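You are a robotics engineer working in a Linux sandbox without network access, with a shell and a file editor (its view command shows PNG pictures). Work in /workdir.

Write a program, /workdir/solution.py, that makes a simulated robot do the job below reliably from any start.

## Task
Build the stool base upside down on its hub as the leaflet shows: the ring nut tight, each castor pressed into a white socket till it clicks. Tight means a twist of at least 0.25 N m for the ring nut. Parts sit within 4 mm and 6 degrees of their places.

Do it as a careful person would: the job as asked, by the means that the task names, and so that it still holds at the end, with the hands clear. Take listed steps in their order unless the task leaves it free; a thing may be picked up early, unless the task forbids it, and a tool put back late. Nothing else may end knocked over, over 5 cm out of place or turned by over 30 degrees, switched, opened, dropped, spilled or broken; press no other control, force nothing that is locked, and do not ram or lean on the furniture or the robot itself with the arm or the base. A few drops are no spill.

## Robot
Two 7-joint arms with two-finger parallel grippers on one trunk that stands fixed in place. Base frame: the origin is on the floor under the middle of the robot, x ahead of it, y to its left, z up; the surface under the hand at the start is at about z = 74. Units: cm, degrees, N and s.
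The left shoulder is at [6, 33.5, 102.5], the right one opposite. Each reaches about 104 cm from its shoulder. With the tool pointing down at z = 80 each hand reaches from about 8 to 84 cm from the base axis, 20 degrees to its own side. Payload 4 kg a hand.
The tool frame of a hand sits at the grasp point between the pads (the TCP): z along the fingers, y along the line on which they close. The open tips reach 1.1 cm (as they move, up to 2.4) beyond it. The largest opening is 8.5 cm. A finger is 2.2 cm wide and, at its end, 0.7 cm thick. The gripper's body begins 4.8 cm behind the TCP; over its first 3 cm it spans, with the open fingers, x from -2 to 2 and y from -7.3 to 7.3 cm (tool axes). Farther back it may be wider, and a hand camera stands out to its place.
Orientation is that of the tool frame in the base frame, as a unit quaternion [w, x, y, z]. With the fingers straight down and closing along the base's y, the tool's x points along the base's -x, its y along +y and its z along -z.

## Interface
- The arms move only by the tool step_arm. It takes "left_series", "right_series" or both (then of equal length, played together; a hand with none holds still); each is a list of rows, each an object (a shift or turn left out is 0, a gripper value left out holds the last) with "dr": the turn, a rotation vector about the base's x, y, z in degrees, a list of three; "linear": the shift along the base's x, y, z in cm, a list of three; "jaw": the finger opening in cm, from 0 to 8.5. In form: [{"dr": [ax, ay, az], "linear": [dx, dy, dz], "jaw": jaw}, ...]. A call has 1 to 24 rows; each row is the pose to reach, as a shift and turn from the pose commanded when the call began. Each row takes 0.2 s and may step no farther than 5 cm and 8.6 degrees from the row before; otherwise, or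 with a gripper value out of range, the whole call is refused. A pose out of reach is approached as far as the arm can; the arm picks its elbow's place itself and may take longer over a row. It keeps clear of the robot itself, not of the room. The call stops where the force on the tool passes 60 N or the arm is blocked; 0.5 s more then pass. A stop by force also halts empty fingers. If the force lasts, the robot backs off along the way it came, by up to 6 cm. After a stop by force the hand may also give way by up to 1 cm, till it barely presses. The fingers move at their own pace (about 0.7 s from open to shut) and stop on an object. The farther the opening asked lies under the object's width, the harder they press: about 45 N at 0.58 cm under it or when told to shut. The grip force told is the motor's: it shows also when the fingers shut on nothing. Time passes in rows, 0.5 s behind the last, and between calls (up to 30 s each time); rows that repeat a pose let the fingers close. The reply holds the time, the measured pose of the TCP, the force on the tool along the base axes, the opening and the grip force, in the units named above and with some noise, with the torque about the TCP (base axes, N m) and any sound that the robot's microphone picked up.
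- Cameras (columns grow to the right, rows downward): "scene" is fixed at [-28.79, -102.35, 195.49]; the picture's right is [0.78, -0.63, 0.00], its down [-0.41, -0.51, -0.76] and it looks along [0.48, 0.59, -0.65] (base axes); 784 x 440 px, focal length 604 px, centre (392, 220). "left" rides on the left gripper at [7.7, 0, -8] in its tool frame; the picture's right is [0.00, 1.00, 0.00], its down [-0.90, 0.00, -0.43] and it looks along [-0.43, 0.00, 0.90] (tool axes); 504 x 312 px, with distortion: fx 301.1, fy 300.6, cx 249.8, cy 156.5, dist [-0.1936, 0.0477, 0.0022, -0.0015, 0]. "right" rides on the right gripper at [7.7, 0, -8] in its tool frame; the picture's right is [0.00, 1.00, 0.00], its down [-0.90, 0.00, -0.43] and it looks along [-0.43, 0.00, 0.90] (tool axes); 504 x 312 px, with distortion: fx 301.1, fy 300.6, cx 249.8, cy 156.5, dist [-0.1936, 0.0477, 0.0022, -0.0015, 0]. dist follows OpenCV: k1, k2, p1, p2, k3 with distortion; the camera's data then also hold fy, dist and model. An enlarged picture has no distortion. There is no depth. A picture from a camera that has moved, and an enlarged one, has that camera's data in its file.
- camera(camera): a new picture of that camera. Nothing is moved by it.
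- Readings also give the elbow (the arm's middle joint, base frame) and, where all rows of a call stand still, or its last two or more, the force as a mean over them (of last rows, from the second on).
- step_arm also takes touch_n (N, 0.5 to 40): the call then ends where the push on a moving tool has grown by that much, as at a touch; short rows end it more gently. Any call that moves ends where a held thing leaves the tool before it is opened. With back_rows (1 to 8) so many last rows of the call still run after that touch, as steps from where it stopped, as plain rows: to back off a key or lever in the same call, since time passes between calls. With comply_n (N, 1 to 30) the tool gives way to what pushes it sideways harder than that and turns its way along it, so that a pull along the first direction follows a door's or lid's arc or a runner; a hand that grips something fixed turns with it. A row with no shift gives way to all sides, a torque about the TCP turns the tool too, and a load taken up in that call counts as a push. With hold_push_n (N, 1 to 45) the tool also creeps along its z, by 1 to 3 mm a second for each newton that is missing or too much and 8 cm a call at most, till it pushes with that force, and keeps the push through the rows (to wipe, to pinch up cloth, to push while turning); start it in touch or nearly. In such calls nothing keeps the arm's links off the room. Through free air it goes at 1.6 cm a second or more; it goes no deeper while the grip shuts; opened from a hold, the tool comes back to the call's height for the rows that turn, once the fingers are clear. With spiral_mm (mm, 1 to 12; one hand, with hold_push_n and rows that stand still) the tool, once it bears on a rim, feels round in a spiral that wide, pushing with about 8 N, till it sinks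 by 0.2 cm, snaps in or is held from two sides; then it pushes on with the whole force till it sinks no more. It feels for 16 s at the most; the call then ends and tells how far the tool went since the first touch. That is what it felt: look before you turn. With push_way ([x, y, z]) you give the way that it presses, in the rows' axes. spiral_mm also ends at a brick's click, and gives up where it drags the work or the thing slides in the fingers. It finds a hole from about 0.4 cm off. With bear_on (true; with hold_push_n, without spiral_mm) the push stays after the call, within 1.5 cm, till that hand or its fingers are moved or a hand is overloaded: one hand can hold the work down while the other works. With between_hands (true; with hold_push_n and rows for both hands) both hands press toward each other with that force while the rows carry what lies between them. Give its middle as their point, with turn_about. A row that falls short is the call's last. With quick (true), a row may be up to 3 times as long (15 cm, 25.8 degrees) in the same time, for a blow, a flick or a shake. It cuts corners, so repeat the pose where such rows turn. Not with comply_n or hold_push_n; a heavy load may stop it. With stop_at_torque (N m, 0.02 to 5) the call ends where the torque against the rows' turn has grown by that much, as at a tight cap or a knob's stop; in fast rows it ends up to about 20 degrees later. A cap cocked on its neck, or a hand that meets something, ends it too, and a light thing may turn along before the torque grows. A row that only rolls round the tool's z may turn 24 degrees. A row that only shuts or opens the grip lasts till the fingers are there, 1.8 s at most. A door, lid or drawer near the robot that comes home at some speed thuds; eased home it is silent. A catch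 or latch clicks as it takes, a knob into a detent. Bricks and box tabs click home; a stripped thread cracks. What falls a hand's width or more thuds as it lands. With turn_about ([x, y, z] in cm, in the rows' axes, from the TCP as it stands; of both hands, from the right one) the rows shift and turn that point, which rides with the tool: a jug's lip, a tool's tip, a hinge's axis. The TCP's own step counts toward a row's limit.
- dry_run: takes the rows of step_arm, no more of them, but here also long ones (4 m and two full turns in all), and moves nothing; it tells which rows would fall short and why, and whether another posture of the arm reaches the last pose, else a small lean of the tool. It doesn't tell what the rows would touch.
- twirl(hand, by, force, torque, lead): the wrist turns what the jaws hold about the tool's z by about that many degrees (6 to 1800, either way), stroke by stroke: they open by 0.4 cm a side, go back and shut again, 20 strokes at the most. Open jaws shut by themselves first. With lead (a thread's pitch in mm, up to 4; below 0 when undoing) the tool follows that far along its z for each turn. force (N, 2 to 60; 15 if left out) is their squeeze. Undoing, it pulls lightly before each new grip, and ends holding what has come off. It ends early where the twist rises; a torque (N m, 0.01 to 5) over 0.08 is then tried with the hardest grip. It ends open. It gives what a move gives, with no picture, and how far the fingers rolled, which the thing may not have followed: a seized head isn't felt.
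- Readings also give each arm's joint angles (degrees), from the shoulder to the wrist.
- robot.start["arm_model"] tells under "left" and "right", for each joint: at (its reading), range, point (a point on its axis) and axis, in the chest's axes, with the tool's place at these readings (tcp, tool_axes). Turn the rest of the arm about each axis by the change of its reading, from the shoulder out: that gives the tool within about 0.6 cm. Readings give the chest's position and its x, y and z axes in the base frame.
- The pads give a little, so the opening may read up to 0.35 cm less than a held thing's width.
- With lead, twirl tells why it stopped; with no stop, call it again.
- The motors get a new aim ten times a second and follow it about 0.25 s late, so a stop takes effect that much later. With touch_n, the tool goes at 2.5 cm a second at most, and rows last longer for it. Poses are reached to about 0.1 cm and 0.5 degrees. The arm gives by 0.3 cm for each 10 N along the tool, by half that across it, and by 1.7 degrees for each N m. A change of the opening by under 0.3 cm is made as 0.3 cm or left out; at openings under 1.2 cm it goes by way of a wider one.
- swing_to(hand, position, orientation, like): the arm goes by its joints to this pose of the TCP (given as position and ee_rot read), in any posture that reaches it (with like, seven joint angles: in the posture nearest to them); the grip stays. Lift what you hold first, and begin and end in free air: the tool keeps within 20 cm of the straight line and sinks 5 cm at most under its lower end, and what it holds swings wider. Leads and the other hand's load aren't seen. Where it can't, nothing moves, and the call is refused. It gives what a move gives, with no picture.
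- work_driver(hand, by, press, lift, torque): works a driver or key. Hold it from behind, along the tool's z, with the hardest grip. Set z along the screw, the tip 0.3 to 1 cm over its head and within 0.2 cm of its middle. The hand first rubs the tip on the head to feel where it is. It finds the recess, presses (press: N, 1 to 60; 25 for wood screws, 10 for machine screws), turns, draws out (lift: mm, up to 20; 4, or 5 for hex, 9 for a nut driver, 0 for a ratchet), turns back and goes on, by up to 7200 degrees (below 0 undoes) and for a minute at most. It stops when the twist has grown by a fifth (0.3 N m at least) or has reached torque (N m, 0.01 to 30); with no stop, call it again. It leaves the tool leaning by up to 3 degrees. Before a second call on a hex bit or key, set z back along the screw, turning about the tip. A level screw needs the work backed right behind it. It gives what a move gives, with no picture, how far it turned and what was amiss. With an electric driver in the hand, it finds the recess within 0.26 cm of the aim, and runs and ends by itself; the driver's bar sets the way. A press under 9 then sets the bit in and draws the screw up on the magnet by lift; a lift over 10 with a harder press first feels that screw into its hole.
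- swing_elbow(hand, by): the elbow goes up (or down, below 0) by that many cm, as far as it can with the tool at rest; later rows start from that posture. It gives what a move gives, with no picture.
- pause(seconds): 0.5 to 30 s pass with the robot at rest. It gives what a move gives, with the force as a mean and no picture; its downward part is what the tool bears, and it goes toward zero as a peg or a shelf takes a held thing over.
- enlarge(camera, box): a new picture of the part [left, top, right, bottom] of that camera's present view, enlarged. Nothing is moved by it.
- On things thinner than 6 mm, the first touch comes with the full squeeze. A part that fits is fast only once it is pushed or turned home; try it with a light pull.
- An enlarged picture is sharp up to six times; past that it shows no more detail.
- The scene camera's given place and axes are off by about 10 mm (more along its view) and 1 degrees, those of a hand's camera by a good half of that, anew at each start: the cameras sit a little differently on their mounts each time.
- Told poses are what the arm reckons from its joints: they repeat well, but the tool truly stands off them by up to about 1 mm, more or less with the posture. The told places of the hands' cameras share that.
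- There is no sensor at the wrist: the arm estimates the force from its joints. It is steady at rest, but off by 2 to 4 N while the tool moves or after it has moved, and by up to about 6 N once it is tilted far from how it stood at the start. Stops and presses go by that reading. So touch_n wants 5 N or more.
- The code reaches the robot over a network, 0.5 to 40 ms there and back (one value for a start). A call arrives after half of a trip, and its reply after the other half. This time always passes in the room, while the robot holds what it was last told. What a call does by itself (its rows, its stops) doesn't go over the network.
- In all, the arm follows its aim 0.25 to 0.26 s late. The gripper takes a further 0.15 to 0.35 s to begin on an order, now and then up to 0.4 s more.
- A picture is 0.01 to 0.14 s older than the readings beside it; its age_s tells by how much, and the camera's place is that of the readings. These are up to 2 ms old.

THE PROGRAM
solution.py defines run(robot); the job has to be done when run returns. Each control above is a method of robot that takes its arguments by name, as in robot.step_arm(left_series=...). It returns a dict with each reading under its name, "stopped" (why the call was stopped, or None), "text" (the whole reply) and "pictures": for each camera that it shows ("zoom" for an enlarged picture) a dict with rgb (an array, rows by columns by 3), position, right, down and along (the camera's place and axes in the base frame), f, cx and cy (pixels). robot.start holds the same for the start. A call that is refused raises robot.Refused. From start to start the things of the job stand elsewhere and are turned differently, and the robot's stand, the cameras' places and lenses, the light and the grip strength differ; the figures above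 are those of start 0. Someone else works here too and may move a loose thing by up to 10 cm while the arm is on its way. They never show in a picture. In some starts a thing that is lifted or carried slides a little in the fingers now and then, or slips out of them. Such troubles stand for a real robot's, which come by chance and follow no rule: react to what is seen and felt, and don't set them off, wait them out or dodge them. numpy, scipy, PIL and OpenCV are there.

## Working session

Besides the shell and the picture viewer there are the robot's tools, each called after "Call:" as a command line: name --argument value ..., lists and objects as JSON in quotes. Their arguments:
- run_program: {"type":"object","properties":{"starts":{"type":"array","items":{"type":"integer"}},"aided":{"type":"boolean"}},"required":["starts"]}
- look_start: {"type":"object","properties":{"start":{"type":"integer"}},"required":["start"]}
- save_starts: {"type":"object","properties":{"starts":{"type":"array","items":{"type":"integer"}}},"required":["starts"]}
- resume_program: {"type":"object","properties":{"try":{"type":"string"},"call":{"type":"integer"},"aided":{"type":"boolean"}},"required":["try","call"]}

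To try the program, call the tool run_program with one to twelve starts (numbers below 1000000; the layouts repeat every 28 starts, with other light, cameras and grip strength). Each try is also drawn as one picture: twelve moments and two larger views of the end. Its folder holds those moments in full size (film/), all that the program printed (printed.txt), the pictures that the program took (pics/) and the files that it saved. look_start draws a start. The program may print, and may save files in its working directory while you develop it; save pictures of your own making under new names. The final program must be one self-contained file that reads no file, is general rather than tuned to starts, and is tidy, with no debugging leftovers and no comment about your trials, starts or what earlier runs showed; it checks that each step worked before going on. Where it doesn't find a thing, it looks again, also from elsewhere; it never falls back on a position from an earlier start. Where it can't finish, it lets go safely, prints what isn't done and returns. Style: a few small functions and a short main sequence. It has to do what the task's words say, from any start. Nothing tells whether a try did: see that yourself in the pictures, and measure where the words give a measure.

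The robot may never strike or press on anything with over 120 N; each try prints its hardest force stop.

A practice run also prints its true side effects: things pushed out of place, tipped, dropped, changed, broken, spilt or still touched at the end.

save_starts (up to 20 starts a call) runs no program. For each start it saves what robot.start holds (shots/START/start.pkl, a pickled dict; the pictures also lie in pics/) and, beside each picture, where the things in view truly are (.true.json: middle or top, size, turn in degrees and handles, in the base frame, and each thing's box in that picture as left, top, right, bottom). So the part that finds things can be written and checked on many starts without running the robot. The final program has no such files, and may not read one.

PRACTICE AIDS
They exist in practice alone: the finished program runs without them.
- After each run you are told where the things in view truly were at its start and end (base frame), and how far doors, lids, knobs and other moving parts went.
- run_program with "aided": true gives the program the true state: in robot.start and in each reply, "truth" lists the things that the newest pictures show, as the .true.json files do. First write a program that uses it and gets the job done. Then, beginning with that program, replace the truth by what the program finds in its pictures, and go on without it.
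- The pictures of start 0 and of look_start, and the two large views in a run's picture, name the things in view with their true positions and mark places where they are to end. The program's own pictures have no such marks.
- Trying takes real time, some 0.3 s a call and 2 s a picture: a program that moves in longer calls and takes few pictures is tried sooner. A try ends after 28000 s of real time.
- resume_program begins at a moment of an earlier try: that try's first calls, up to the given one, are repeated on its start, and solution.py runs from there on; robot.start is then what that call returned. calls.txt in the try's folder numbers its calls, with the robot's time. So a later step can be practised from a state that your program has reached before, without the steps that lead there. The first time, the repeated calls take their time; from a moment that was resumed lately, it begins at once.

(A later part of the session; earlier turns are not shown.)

```bash
cd /workdir && wc -l src/*.py && cat src/10_geom.py src/20_parts.py src/30_arm.py src/35_kinds.py
```

```text
  205 src/10_geom.py
  123 src/20_parts.py
   42 src/30_arm.py
  103 src/35_kinds.py
  265 src/40_view.py
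  172 src/45_find.py
  161 src/50_hand.py
  396 src/60_bench.py
  159 src/70_job.py
 1626 total
from collections import namedtuple
from contextlib import suppress
from copy import copy
from functools import cached_property, lru_cache
from heapq import heappop, heappush
from itertools import islice, product

import cv2
import numpy as np
from scipy.optimize import least_squares
from scipy.spatial import ConvexHull
from scipy.spatial.transform import Rotation

# ---------------------------------------------------------------- poses

X, Y, Z = np.eye(3)
norm, inv = np.linalg.norm, np.linalg.inv
random = np.random.default_rng(0)


def unit(v):
    return v / np.maximum(norm(v, axis=-1, keepdims=True), 1e-9)


def pose(shift=(0, 0, 0), turn=(0, 0, 0)):
    """A 4x4 pose (or a stack of them) from a shift and a rotation vector in degrees."""
    shift, turn = np.broadcast_arrays(np.array(shift, float), np.array(turn, float))
    T = np.zeros(shift.shape[:-1] + (4, 4))
    T[..., :3, :3] = Rotation.from_rotvec(np.radians(turn).reshape(-1, 3)).as_matrix().reshape(shift.shape + (3,))
    T[..., :3, 3], T[..., 3, 3] = shift, 1
    return T


def frame(origin, axes):
    return pose(origin, Rotation.from_matrix(np.transpose(axes)).as_rotvec(degrees=True))


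def spin(axis, degrees):
    return pose(turn=np.multiply.outer(degrees, axis))


def put(T, points):
    """Points of the frame T in its parent frame."""
    points = np.asarray(points, float)
    return points @ np.swapaxes(T[..., :3, :3], -1, -2) + (T[..., None, :3, 3] if points.ndim > 1 else T[..., :3, 3])


def turn_between(A, B):
    """The rotation vector, in degrees about the base axes, that turns pose A as pose B is turned."""
    return np.degrees(Rotation.from_matrix(B[:3, :3] @ A[:3, :3].T).as_rotvec())


def angle(u, v):
    return np.degrees(np.arccos(np.clip(np.sum(unit(u) * unit(v), -1), -1, 1)))


def raised(T, by):
    return pose(np.multiply.outer(by, Z)) @ T


def turned_about(T, point, turn):
    return pose(point) @ pose(turn=turn) @ pose(-np.asarray(point)) @ T


# ---------------------------------------------------------------- solids

SIGHTS = np.array([(np.sqrt(1 - z * z) * np.cos(2.39996 * k), np.sqrt(1 - z * z) * np.sin(2.39996 * k), z)
                   for k, z in enumerate(np.linspace(-0.995, 0.995, 160))])      # directions spread evenly all round


def flat_distance(*outlines, pad=3.0, cell=0.02):
    """The signed distance to a flat region, as a function of its two coordinates."""
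    corners = np.vstack(outlines)
    low = corners.min(0) - pad
    size = ((corners.max(0) + pad - low) / cell).astype(int)
    inside = np.zeros(size[::-1], np.uint8)
    for outline in outlines:
        cv2.fillPoly(inside, [np.round((outline - low) / cell * 16).astype(np.int32)], 1, shift=4)
    table = (cv2.distanceTransform(1 - inside, cv2.DIST_L2, 5) - cv2.distanceTransform(inside, cv2.DIST_L2, 5)) * cell

    def distance(u, v):
        i, j = (u - low[0]) / cell + 0.5, (v - low[1]) / cell + 0.5
        ci, cj = np.clip(i, 0, size[0] - 1), np.clip(j, 0, size[1] - 1)
        return table[cj.astype(int), ci.astype(int)] + np.maximum(abs(i - ci), abs(j - cj)) * cell
    return distance


def edge_rows(a, b, n1, n2, spacing=0.2):
    """Samples of the edges a-b: place, direction, the normals of both faces, and length."""
    a, b, n1, n2 = (v.reshape(-1, 3) for v in np.broadcast_arrays(a, b, n1, n2))
    length = norm(b - a, axis=1)
    count = np.ceil(length / spacing - 0.017).astype(int)
    i = np.repeat(np.arange(len(a)), count)
    part = (np.arange(len(i)) - np.repeat(np.cumsum(count) - count, count) + 0.5) / count[i]
    return np.c_[a[i] + (b - a)[i] * part[:, None], unit(b - a)[i], n1[i], n2[i], length[i] / count[i]]


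def lathe(profile, sides=48):
    """A closed (radius, height) profile, anticlockwise, turned about z."""
    profile = np.array(profile, float)
    flat = flat_distance(profile, profile * [-1, 1])
    a = np.arange(sides) * 2 * np.pi / sides
    step = unit(np.roll(profile, -1, 0) - profile)

    def ring(r, z, a):
        return np.stack(np.broadcast_arrays(r[:, None] * np.cos(a), r[:, None] * np.sin(a), z[:, None]), -1)
    V, N = ring(*profile.T, a), ring(step[:, 1], -step[:, 0], a + np.pi / sides)
    wall = (abs(step[:, 1]) > 0.05) & (profile[:, 0] + np.roll(profile[:, 0], -1) > 0)
    edges = np.vstack([edge_rows(V, np.roll(V, -1, 1), N, np.roll(N, 1, 0)),
                       edge_rows(V[wall], np.roll(V, -1, 0)[wall], N[wall], np.roll(N, 1, 1)[wall])])
    return lambda p: flat(np.hypot(p[..., 0], p[..., 1]), p[..., 2]), edges


def prism(outline, low, high, bore=0.0):
    """An anticlockwise outline drawn out along z, with a round bore if one is given."""
    outline = np.array(outline, float)
    flat = flat_distance(outline)
    A, B = (np.c_[outline, np.full(len(outline), z)] for z in (low, high))
    N = unit(np.cross(np.roll(A, -1, 0) - A, Z))
    edges = np.vstack([edge_rows(A, np.roll(A, -1, 0), N, -Z), edge_rows(B, np.roll(B, -1, 0), N, Z),
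                       edge_rows(A, B, N, np.roll(N, 1, 0))])

    def distance(p):
        d = np.maximum(flat(p[..., 0], p[..., 1]), np.maximum(low - p[..., 2], p[..., 2] - high))
        return np.maximum(d, bore - np.hypot(p[..., 0], p[..., 1])) if bore else d
    return distance, edges


def hull(corners):
    corners = np.array(corners, float)
    h = ConvexHull(corners)
    face, k = np.nonzero(h.neighbors > np.arange(len(h.neighbors))[:, None])
    n1, n2 = h.equations[face, :3], h.equations[h.neighbors[face, k], :3]
    bent = angle(n1, n2) > 2
    a, b = corners[h.simplices[face, (k + 1) % 3]], corners[h.simplices[face, (k + 2) % 3]]
    planes = np.unique(h.equations.round(4), axis=0)
    return lambda p: (p @ planes[:, :3].T + planes[:, 3]).max(-1), edge_rows(a[bent], b[bent], n1[bent], n2[bent])


def box(xs, ys, zs):
    return hull([(x, y, z) for x in xs for y in ys for z in zs])


def placed(solid, T):
    distance, e = solid
    back, R = inv(T), T[:3, :3].T
    return lambda p: distance(put(back, p)), np.c_[put(T, e[:, :3]), e[:, 3:6] @ R, e[:, 6:9] @ R, e[:, 9:12] @ R, e[:, 12]]


class Shape:
    """A union of solids, with samples of its edges and faces."""

    def __init__(self, *solids, grain=0.35, middle=None):
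        self.solids, self.grain = [distance for distance, _ in solids], grain
        edges = np.vstack([edges for _, edges in solids])
        at, n1, n2 = edges[:, :3], edges[:, 6:9], edges[:, 9:12]
        bare = [self.distance(at + 0.08 * a - 0.05 * unit(b - a * np.sum(a * b, 1)[:, None])) > 0.01
                for a, b in ((n1, n2), (n2, n1))]
        self.edges = edges[bare[0] & bare[1]]
        self.sharp = angle(self.edges[:, 6:9], self.edges[:, 9:12]) > 25
        self.low, self.high = edges[:, :3].min(0), edges[:, :3].max(0)
        self.middle = (self.low + self.high) / 2 if middle is None else middle
        self.radius = norm(edges[:, :3] - self.middle, axis=1).max()

    def distance(self, points):
        return np.min([distance(points) for distance in self.solids], axis=0)

    @cached_property
    def corners(self):
        """The outermost points in many directions."""
        return self.edges[np.unique((self.edges[:, :3] @ SIGHTS[::3].T).argmax(0)), :3]

    @cached_property
    def skin(self):
        """Points all over the surface."""
        count = int(np.clip(np.prod(self.high - self.low + 1) / self.grain ** 3 * 3, 6000, 60000))
        p = random.uniform(self.low - 0.5, self.high + 0.5, (count, 3))
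        for _ in range(3):
            normal = unit(np.stack([self.distance(p + d) - self.distance(p - d) for d in 0.06 * np.eye(3)], 1))
            p = p - normal * self.distance(p)[:, None]
        p = np.vstack([self.corners, p[abs(self.distance(p)) < 0.03]])
        return p[np.unique(np.round(p / self.grain), axis=0, return_index=True)[1]]

    def hides(self, points, eye, margin=-0.06):
        """Which of the points this shape hides from the eye (all in its own frame)."""
        way = unit(eye - points)
        with np.errstate(divide="ignore", invalid="ignore"):
            t = np.stack([(self.low - points) / way, (self.high - points) / way])
        near, far = np.maximum(t.min(0).max(1), 0.15), t.max(0).min(1)
        hidden = near < far
        steps = near[hidden, None] + (far - near)[hidden, None] * np.linspace(0, 1, 24) ** 1.3
        hidden[hidden] = self.distance(points[hidden, None] + way[hidden, None] * steps[..., None]).min(1) < margin
        return hidden

    def outline(self, eye, spacing):
        """Indices of evenly spaced samples of the edges and contours that the eye sees."""
        e = self.edges
        sight = unit(eye - e[:, :3])
        a, b = np.sum(sight * e[:, 6:9], 1), np.sum(sight * e[:, 9:12], 1)
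        i = np.flatnonzero((a * b < 0) | (self.sharp & (a > 0) & (b > 0)))
        run = np.cumsum(e[i, 12] * norm(np.cross(e[i, 3:6], sight[i]), axis=1)) // spacing
        i = i[np.diff(run, prepend=-1) > 0]
        return i[~self.hides(e[i, :3], eye)]


# ---------------------------------------------------------------- the kit, its jig and the gripper

BOARD, TABLE = -4.1, -5.0       # heights in the hub's frame, which sits in the middle of its slotted face
TENON, BOSS = 3.04, np.array([16.0, 0, 2.43])   # radius of a seated leg's tip; the mouth of its bore, in its frame
SURFACE = 74.0                  # about how high the table is
PLAY = 1.3                      # how much wider than a part the fingers open
NUT_LOOSE, NUT_HOME = 2.73, 2.0                 # heights of the ring nut's middle: on the thread's start, and on the plate
WHEEL = np.array([1.29, 0, 2.7])                # a castor's axle, from the underside of its stem's collar


def disc(radius, low, high, bore=0.0):
    return lathe([(bore, low), (radius, low), (radius, high), (bore, high)])


def hub_shape():
    arc = np.radians(np.linspace(6.7, 65.3, 11))
    slot = [(4.06, -0.61), (4.06, -1.07), (3.02, -1.07), (3.02, 1.07), (4.06, 1.07), (4.06, 0.61)]
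    fifth = np.pad(np.vstack([slot, 5.2 * np.c_[np.cos(arc), np.sin(arc)]]), ((0, 0), (0, 1)))
    distance, edges = prism(put(spin(Z, 72 * np.arange(5)), fifth).reshape(-1, 3)[:, :2], BOARD, 0)
    return Shape((distance, edges[edges[:, 2] > -3.2]),
                 lathe([(1.86, -0.2), (2.29, -0.2), (2.29, 2.86), (2.05, 3.1), (1.86, 3.1)]))


def leg_shape():
    def section(x, half, top, low):
        rim = ((half, top), (half, (top + 2 * low) / 3), (0.68 * half, low + 0.1), (0, low))
        return [(x, side * y, z) for side in (-1, 1) for y, z in rim]
    head = [(x, side * y, z) for side in (-1, 1) for x, y, z in
            ((0, 1.03, 0), (1, 1.03, 0), (0, 1.03, -3.1), (1, 1.03, -3.1), (0.1, 0.9, -3.36), (0.9, 0.9, -3.36))]
    knee = section(4.85, 1.5, 0.255, -3.22)
    boss = lathe([(0, -3.18), (1.3, -3.18), (1.545, -2.88), (1.545, 0), (0.93, 0), (0.83, -0.1), (0.83, -2.2), (0, -2.2)])
    return Shape(hull(head), box((0.9, 2.35), (-0.58, 0.58), (-3.36, 0)), hull(section(2.25, 1.5, 0, -3.36) + knee),
                 hull(knee + section(15.1, 1.08, 2.24, -0.54)), placed(boss, pose(BOSS)), grain=0.6)


def nut_shape():
    a = np.radians(np.arange(0, 360, 5))
    r = 3.0 + 0.12 * np.cos(6 * a) - 0.03 * np.cos(12 * a)
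    return Shape(prism(np.c_[r * np.cos(a), r * np.sin(a)], -0.9, 0.9, 2.34), disc(2.6, -0.9, 0.9, 2.34), grain=0.5)


def castor_solids():
    """The wheels, and the neck and stem."""
    axle = pose(WHEEL, (90, 0, 0))
    tyre = lathe([(1.55, 0.71), (2.0, 0.71), (2.0, 1.93), (1.83, 2.1), (1.55, 2.1)])
    stem = lathe([(0, -1.9), (0.37, -1.9), (0.52, -1.6), (0.52, 0), (0.9, 0), (0.9, 0.32), (0, 0.32)])
    return ([placed(tyre, axle), placed(tyre, axle @ spin(X, 180)), placed(disc(1.56, -2.13, 2.13), axle), placed(disc(1.8, -0.8, 0.8), axle)],
            [disc(0.71, 0.3, 2.9), stem])


def plate_shape():
    return Shape(lathe([(2.33, 0), (5, 0), (5, 0.25), (2.83, 0.25), (2.83, 1.12), (2.33, 1.12)], 64), grain=0.6)


def socket_shape():
    return Shape(lathe([(0.54, -1.99), (0.69, -1.99), (0.8, -1.82), (0.8, 0), (1.15, 0), (1.15, 0.41), (0.7, 0.41), (0.54, 0.25)]), grain=0.3)


WHEELS, STEM = (Shape(*solids) for solids in castor_solids())
HUB, SEATS = hub_shape(), spin(Z, 72 * np.arange(5)) @ pose(TENON * X)
RAIL_HOLES = np.array([(x, y, BOARD) for y, xs in ((-42.5, (-17.2, -10, -2.8)), (-35.2, (-17.2, -10))) for x in xs])


def jig():
    """The table and the fixed things on it, as (shape, pose in the hub's frame)."""
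    ground = Shape(box((-19.5, 22.2), (-44.7, 45), (-2, 0)), box((-25, 45), (-100, 80), (-5, TABLE - BOARD)))
    cradle = Shape(box((-1.6, 1.6), (-2.6, 2.6), (0, 3.25)), box((-1.6, 1.6), (1.9, 2.6), (0, 3.95)),
                   box((-1.6, 1.6), (-2.6, -1.9), (0, 3.95)))
    block, peg = Shape(box((-1.8, 1.8), (-1.5, 1.5), (0, 2.7))), Shape(disc(0.42, 0, 1))
    bush = Shape(prism([(-1.3, -1.5), (1.3, -1.5), (1.3, 1.5), (-1.3, 1.5)], 0, 2.1, 0.7))
    bar, post = Shape(box((1.2, 6), (-1.5, 1.5), (0, 2.1))), Shape(disc(1.8, -1, 2.8))
    return [(ground, pose(BOARD * Z)), (post, pose()),
            *((bush, T) for T in pose(RAIL_HOLES)), *((bar, T) for T in pose(RAIL_HOLES[[0, 1, 3]])),
            *((cradle, spin(Z, 72 * k) @ pose((19, 0, BOARD))) for k in range(5)),
            *((block, pose((6.1 * k - 17.25, 40, BOARD))) for k in range(5)),
            *((peg, pose((5.7, 4.3 * k - 42.7, BOARD))) for k in range(5))]


def surroundings():
    """Where the leaflet's stand and the laundry are beyond the board, in the hub's frame: the hands keep out of there."""
    leaflet = hull([(x, y, z) for y in (-34, 38) for x, z in ((23.2, TABLE), (45, TABLE), (31, 23), (45, 23))])
    laundry = hull([(x, y, z) for x in (-22, 22) for y, z in ((-60.5, TABLE), (-61, TABLE + 2), (-66, 5), (-100, 5), (-100, TABLE))])
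    return [(Shape(leaflet), pose()), (Shape(laundry), pose()), (Shape(box((26, 45), (-100, -47), (TABLE, 3))), pose())]


JIG, SURROUNDINGS = jig(), surroundings()


def tip_reach(gap):
    """How far the finger tips stand beyond the TCP at this opening."""
    return np.sqrt(5.7 ** 2 - (gap / 2 - 0.5) ** 2) - 3.25


def finger_corners(gap):
    """The corners of the convex pieces of both fingers, in the tool's frame."""
    y, tip = gap / 2, tip_reach(gap)
    elbow_y, elbow_z = 6.3 + 0.12 * gap, -6.6 - 0.25 * gap
    pad = [(x * w, y + d, tip - z) for x in (-1, 1) for d in (0, 0.66) for w, z in ((0.75, 0), (1, 0.11), (1.1, 0.36), (1.1, 3.75))]
    back = [(x, y + d, tip + z) for x in (-0.75, 0.75) for d, z in ((0.6, -0.65), (1.15, -0.65), (1.3, -1.1), (1.3, -4), (0.6, -4))]
    knuckle = [(x, y + d, tip + z) for x in (-1.5, 1.5) for d, z in ((0.1, -3.9), (1.5, -3.9), (3.1, -4.7), (3.1, -5.6), (0.1, -5.6))]
    links = [(x, *yz) for x in (-1.95, 1.95) for yz in
             ((y + 0.1, tip - 5.6), (y + 3.1, tip - 5.3), (elbow_y, elbow_z), (elbow_y - 1, elbow_z - 0.8), (0.5, -8))]
    return [np.array(piece) * (1, side, 1) for side in (-1, 1) for piece in (pad, back, knuckle, links)]


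@lru_cache(None)
def fingers(gap):
    return Shape(*map(hull, finger_corners(gap)), grain=0.55)


def hand_points(gap):
    """Points all over the gripper, its camera and the wrist, in the tool's frame."""
    points = fingers(round(gap, 1)).skin
    return np.vstack([points[(points[:, 2] > -3.5) | (np.arange(len(points)) % 3 == 0)], WRIST.skin])


WRIST = Shape(box((-1.5, 1.5), (-4.2, 4.2), (-10.5, -4.8)), disc(3.8, -20, -10.4), disc(4.8, -35.5, -20),
              box((-5.5, -3.1), (-1.7, 1.7), (-12, -8.4)), box((3.7, 7.8), (-4.6, 4.6), (-16.5, -14)),
              hull([(x, y, z) for y in (-1.7, 1.7) for x, z in ((6.4, -9.6), (8.9, -8.5), (9.9, -10.7), (7.7, -11.8), (3.7, -12.4))]),
              grain=1.5)
ELBOW_ROOM = Shape(box((-10, 15), (-13, 13), (-45, 7)))     # what one hand leaves free round the other


# ---------------------------------------------------------------- arm kinematics

SHOULDER, UPPER, FORE, HAND = np.array([6, 33, 102.5]), 42.08, 31.44, 30.95
JOINT_RANGE = np.array([175, 126, 175, 145, 175, 117, 175])
DOWN = np.diag([-1.0, 1, -1, 1])        # fingers down, camera on the robot's side
LENS = np.array([[0, -0.9024, -0.431, 7.7], [1, 0, 0, 0], [0, -0.431, 0.9024, -8], [0, 0, 0, 1]])
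LENS_TILT = 25.5


def tool_pose(at, heading=0.0, lean=0.0):
    """The fingers at a place, leaning from the vertical toward a heading; the camera is on the other side."""
    return pose(at) @ spin(Z, heading) @ spin(Y, -np.asarray(lean)) @ DOWN


def postures(side, T, swivels=(0, -20, 20, -45, 45)):
    """For tool poses (n, 4, 4): joint angles (n, k, 7) and how far each posture is from a limit, in degrees."""
    tx, tz = T[:, None, :3, 0], T[:, None, :3, 2]
    to_wrist = T[:, None, :3, 3] - HAND * tz - SHOULDER * (1, side, 1)
    far, way = norm(to_wrist, axis=-1, keepdims=True), unit(to_wrist)
    along = (UPPER ** 2 - FORE ** 2 + far ** 2) / (2 * far)
    up, swivel = unit(Z - way[..., 2:] * way), np.radians(swivels)[:, None]
    out = np.cos(swivel) * up + np.sin(swivel) * np.cross(way, up)
    elbow = along * way + np.sqrt(np.maximum(UPPER ** 2 - along ** 2, 0.1)) * out
    links = [np.broadcast_to(Z, elbow.shape), unit(elbow), unit(to_wrist - elbow), np.broadcast_to(tz, elbow.shape)]
    hinges = [Y] + [unit(np.cross(a, b)) for a, b in zip(links, links[1:])] + [np.cross(tx, tz)]
    q = []
    for i, link in enumerate(links):
        roll = np.arctan2(np.sum(np.cross(hinges[i], hinges[i + 1]) * link, -1), np.sum(hinges[i] * hinges[i + 1], -1))
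        q += [np.degrees(roll) * side * (-1 if i == 0 else 1)] + [angle(link, after) for after in links[i + 1:i + 2]]
    q = np.stack(q, -1)
    slack = np.minimum((JOINT_RANGE - abs(q)).min(-1), 5 * (UPPER + FORE - far[..., 0]))
    return q, np.minimum(slack, 90 - q[..., 1])


def forward(model, q):
    """The tool's poses, in the chest's frame, at joint angles (n, 7)."""
    T = np.eye(4)
    for at, point, axis, angles in zip(model["at"], model["point"], model["axis"], q.T):
        T = T @ pose(point) @ spin(np.array(axis), angles - at) @ pose(-np.array(point))
    return T @ frame(model["tcp"], model["tool_axes"])


# ---------------------------------------------------------------- the kinds of parts

def resting(shape, tilts, yaw_step):
    """A shape in each tilt at every yaw, with its middle over the origin and its lowest point on it."""
    turns = (spin(Z, np.arange(0, 360, yaw_step))[:, None] @ np.array(tilts)).reshape(-1, 4, 4)
    shifts = -put(turns, shape.middle)
    shifts[:, 2] = -put(turns, shape.edges[::3, :3])[..., 2].min(1)
    return pose(shifts) @ turns


Grip = namedtuple("Grip", "pose held width opening cost firm")    # the tool in the part's frame, before and after it shuts


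def grips(at, width, bite, headings, leans, cost=0.0, per_lean=0.0, firm=True, turn=(0, 0, 0), skew=0):
    """Grips across a point of a part, with the finger tips a bite beyond it; only firm ones do for fitting it.

    A grip with a skew about x rolls the part square as it shuts."""
    for heading, lean in product(headings, leans):
        T = pose(turn=turn) @ tool_pose((0, 0, 0), heading, lean) @ pose((bite - tip_reach(width)) * Z)
        yield Grip(pose(at, skew * X) @ T, pose(at) @ T, width, width + PLAY + 0.04 * abs(skew), cost + per_lean * abs(lean), firm)


def leg_grips():
    for x, z, width, cost in ((3.8, -0.9, 3.0, 0), (6.3, -0.5, 2.9, 0.5), (9.5, 0.1, 2.65, 2)):
        for heading in (0, 180):
            yield from grips((x, 0, z), width, 1.3, [heading], LEANS, cost + heading / 360, 0.02)
        for skew in (-28, -20, -10, 10, 20, 28):
            yield from grips((x, 0, z + 0.2), width, 1.1, [0, 180], LEANS, cost + 1 + abs(skew) / 4, 0.02, skew=skew)
    yield from grips(BOSS - 1.2 * Z, 3.1, 0.9, range(0, 360, 15), LEANS, 9, 0.02, False)


def castor_grips():
    all_round = range(-180, 180, 8)
    yield from grips(WHEEL, 4.3, 1.3, [0, 180], all_round)
    yield from grips(WHEEL, 4.3, 0.6, [0, 180], all_round, 1.5)
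    yield from grips(WHEEL, 4.3, -0.5, [0, 180], all_round[::2], 3, firm=False)
    yield from grips(WHEEL, 4.0, 1.6, [90, 270], range(-120, 121, 15), 3)
    for side, roll in product((-1, 1), range(0, 180, 15)):
        yield from grips(WHEEL + 1.7 * side * Y, 4.0, 0.6, [90, 270], all_round[::3], 5, 0, False, roll * Y)


def socket_grips():
    yield from grips((0, 0, 0.2), 2.3, 0.55, ROUND, LEANS, 0, 0.02)
    yield from grips((0, 0, 0.2), 2.3, 0.3, ROUND, [-50, -35, 35, 50], 2.5)
    yield from grips((0, 0, 0.2), 2.3, 0.4, ROUND, [side * lean for side in (-1, 1) for lean in range(65, 126, 15)], 3, firm=False)
    yield from grips((0, 0, -1.2), 1.6, 0.15, ROUND, [-135, -110, 110, 135], 4, firm=False)


class Kind:
    """A kind of part: its colour against the board's, how it may lie, be put down and be gripped, and where it belongs."""

    def __init__(self, name, count, shape, tolerance, colour, rests, stands, grips, seats, base=None, rise=1.6, tilt=3):
        self.name, self.count, self.shape, self.tolerance = name, count, shape, tolerance
        self.seats, self.base = seats, base         # its poses in the frame of the hub, or of a part of another kind
        self.colour, self.rise, self.trust = colour, rise, (0.3, 0.3, 0.12, tilt, tilt, 5)
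        self.grips = [grip for grip in grips if shape.distance(put(grip.pose, hand_points(grip.opening))).min() > 0.05]
        rests = [resting(shape, *rest) for rest in rests]
        self.turns, self.rests = np.vstack(rests), np.repeat(range(len(rests)), [len(rest) for rest in rests])
        self.stands = np.vstack([resting(shape, [tilt], 30) for tilt, _ in stands])
        self.stand_costs = np.repeat([cost for _, cost in stands], 12)


def dark(light, warmth, redness):
    return (light < -0.4) & (warmth < -0.15) & (redness > -0.45)


def white(light, warmth, redness):
    return (light > -0.05) & (warmth < -0.17)


def bright(light, warmth, redness):
    return light > -0.5


def red(light, warmth, redness):
    return redness > 0.45


ROUND, LEANS = range(0, 360, 20), range(-45, 46, 15)
LEG = Kind("leg", 5, leg_shape(), 0.5, dark, seats=SEATS,
           rests=[(spin(Y, [0, 9, 16]), 9), (spin(X, [90, -90]), 9), ([spin(X, 180) @ spin(Y, 8)], 9)],
           stands=[(spin(Y, 11), 0)],
           grips=leg_grips())
PLATE = Kind("plate", 1, plate_shape(), 0.35, bright, seats=[pose()],
             rests=[(spin(X, [0]), 360), (spin(X, [15]), 60), (spin(X, [170]), 60)],
             stands=[(pose(), 0)],
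             grips=[*grips((0, 0, 0.75), 5.66, 0.35, ROUND, [0]), *grips((0, 0, 0.9), 5.66, 0.25, ROUND, [-15, 15], 2)])
NUT = Kind("ring nut", 1, nut_shape(), 0.3, red, seats=[pose(NUT_HOME * Z)],
           rests=[(spin(Z, [0, 15, 30, 45]), 360), (spin(X, [20, 45, 90]), 30)],
           stands=[(pose(), 0)],
           grips=grips((0, 0, 0.15), 6.25, 0.55, range(0, 360, 30), [-25, -12, 0, 12, 25], 0, 0.1))
SOCKET = Kind("socket", 5, socket_shape(), 0.17, white, seats=[pose(BOSS)], base=LEG, tilt=1.5,
              rests=[(spin(X, [0]), 360), (spin(X, [180]), 360), (spin(X, [79]), 20)],
              stands=[(pose(), 0), (spin(X, 79), 6)],
              grips=socket_grips())
CASTOR = Kind("castor", 5, Shape(*sum(castor_solids(), []), grain=0.5, middle=WHEEL), 0.3, dark,
              seats=[pose(0.41 * Z)], base=SOCKET, rise=2.8,
              rests=[(spin(Y, [-95, 0, 180]), 20), (spin(X, [90, 60, 30, -30]) @ spin(Y, -95), 30)],
              stands=[(spin(Y, -95), 0), (spin(Y, 62), 1), (spin(X, 90), 3), (spin(X, -90), 3), (spin(Y, -130), 5), (spin(Y, 100), 5)],
              grips=castor_grips())
KINDS = (PLATE, NUT, LEG, CASTOR, SOCKET)
```

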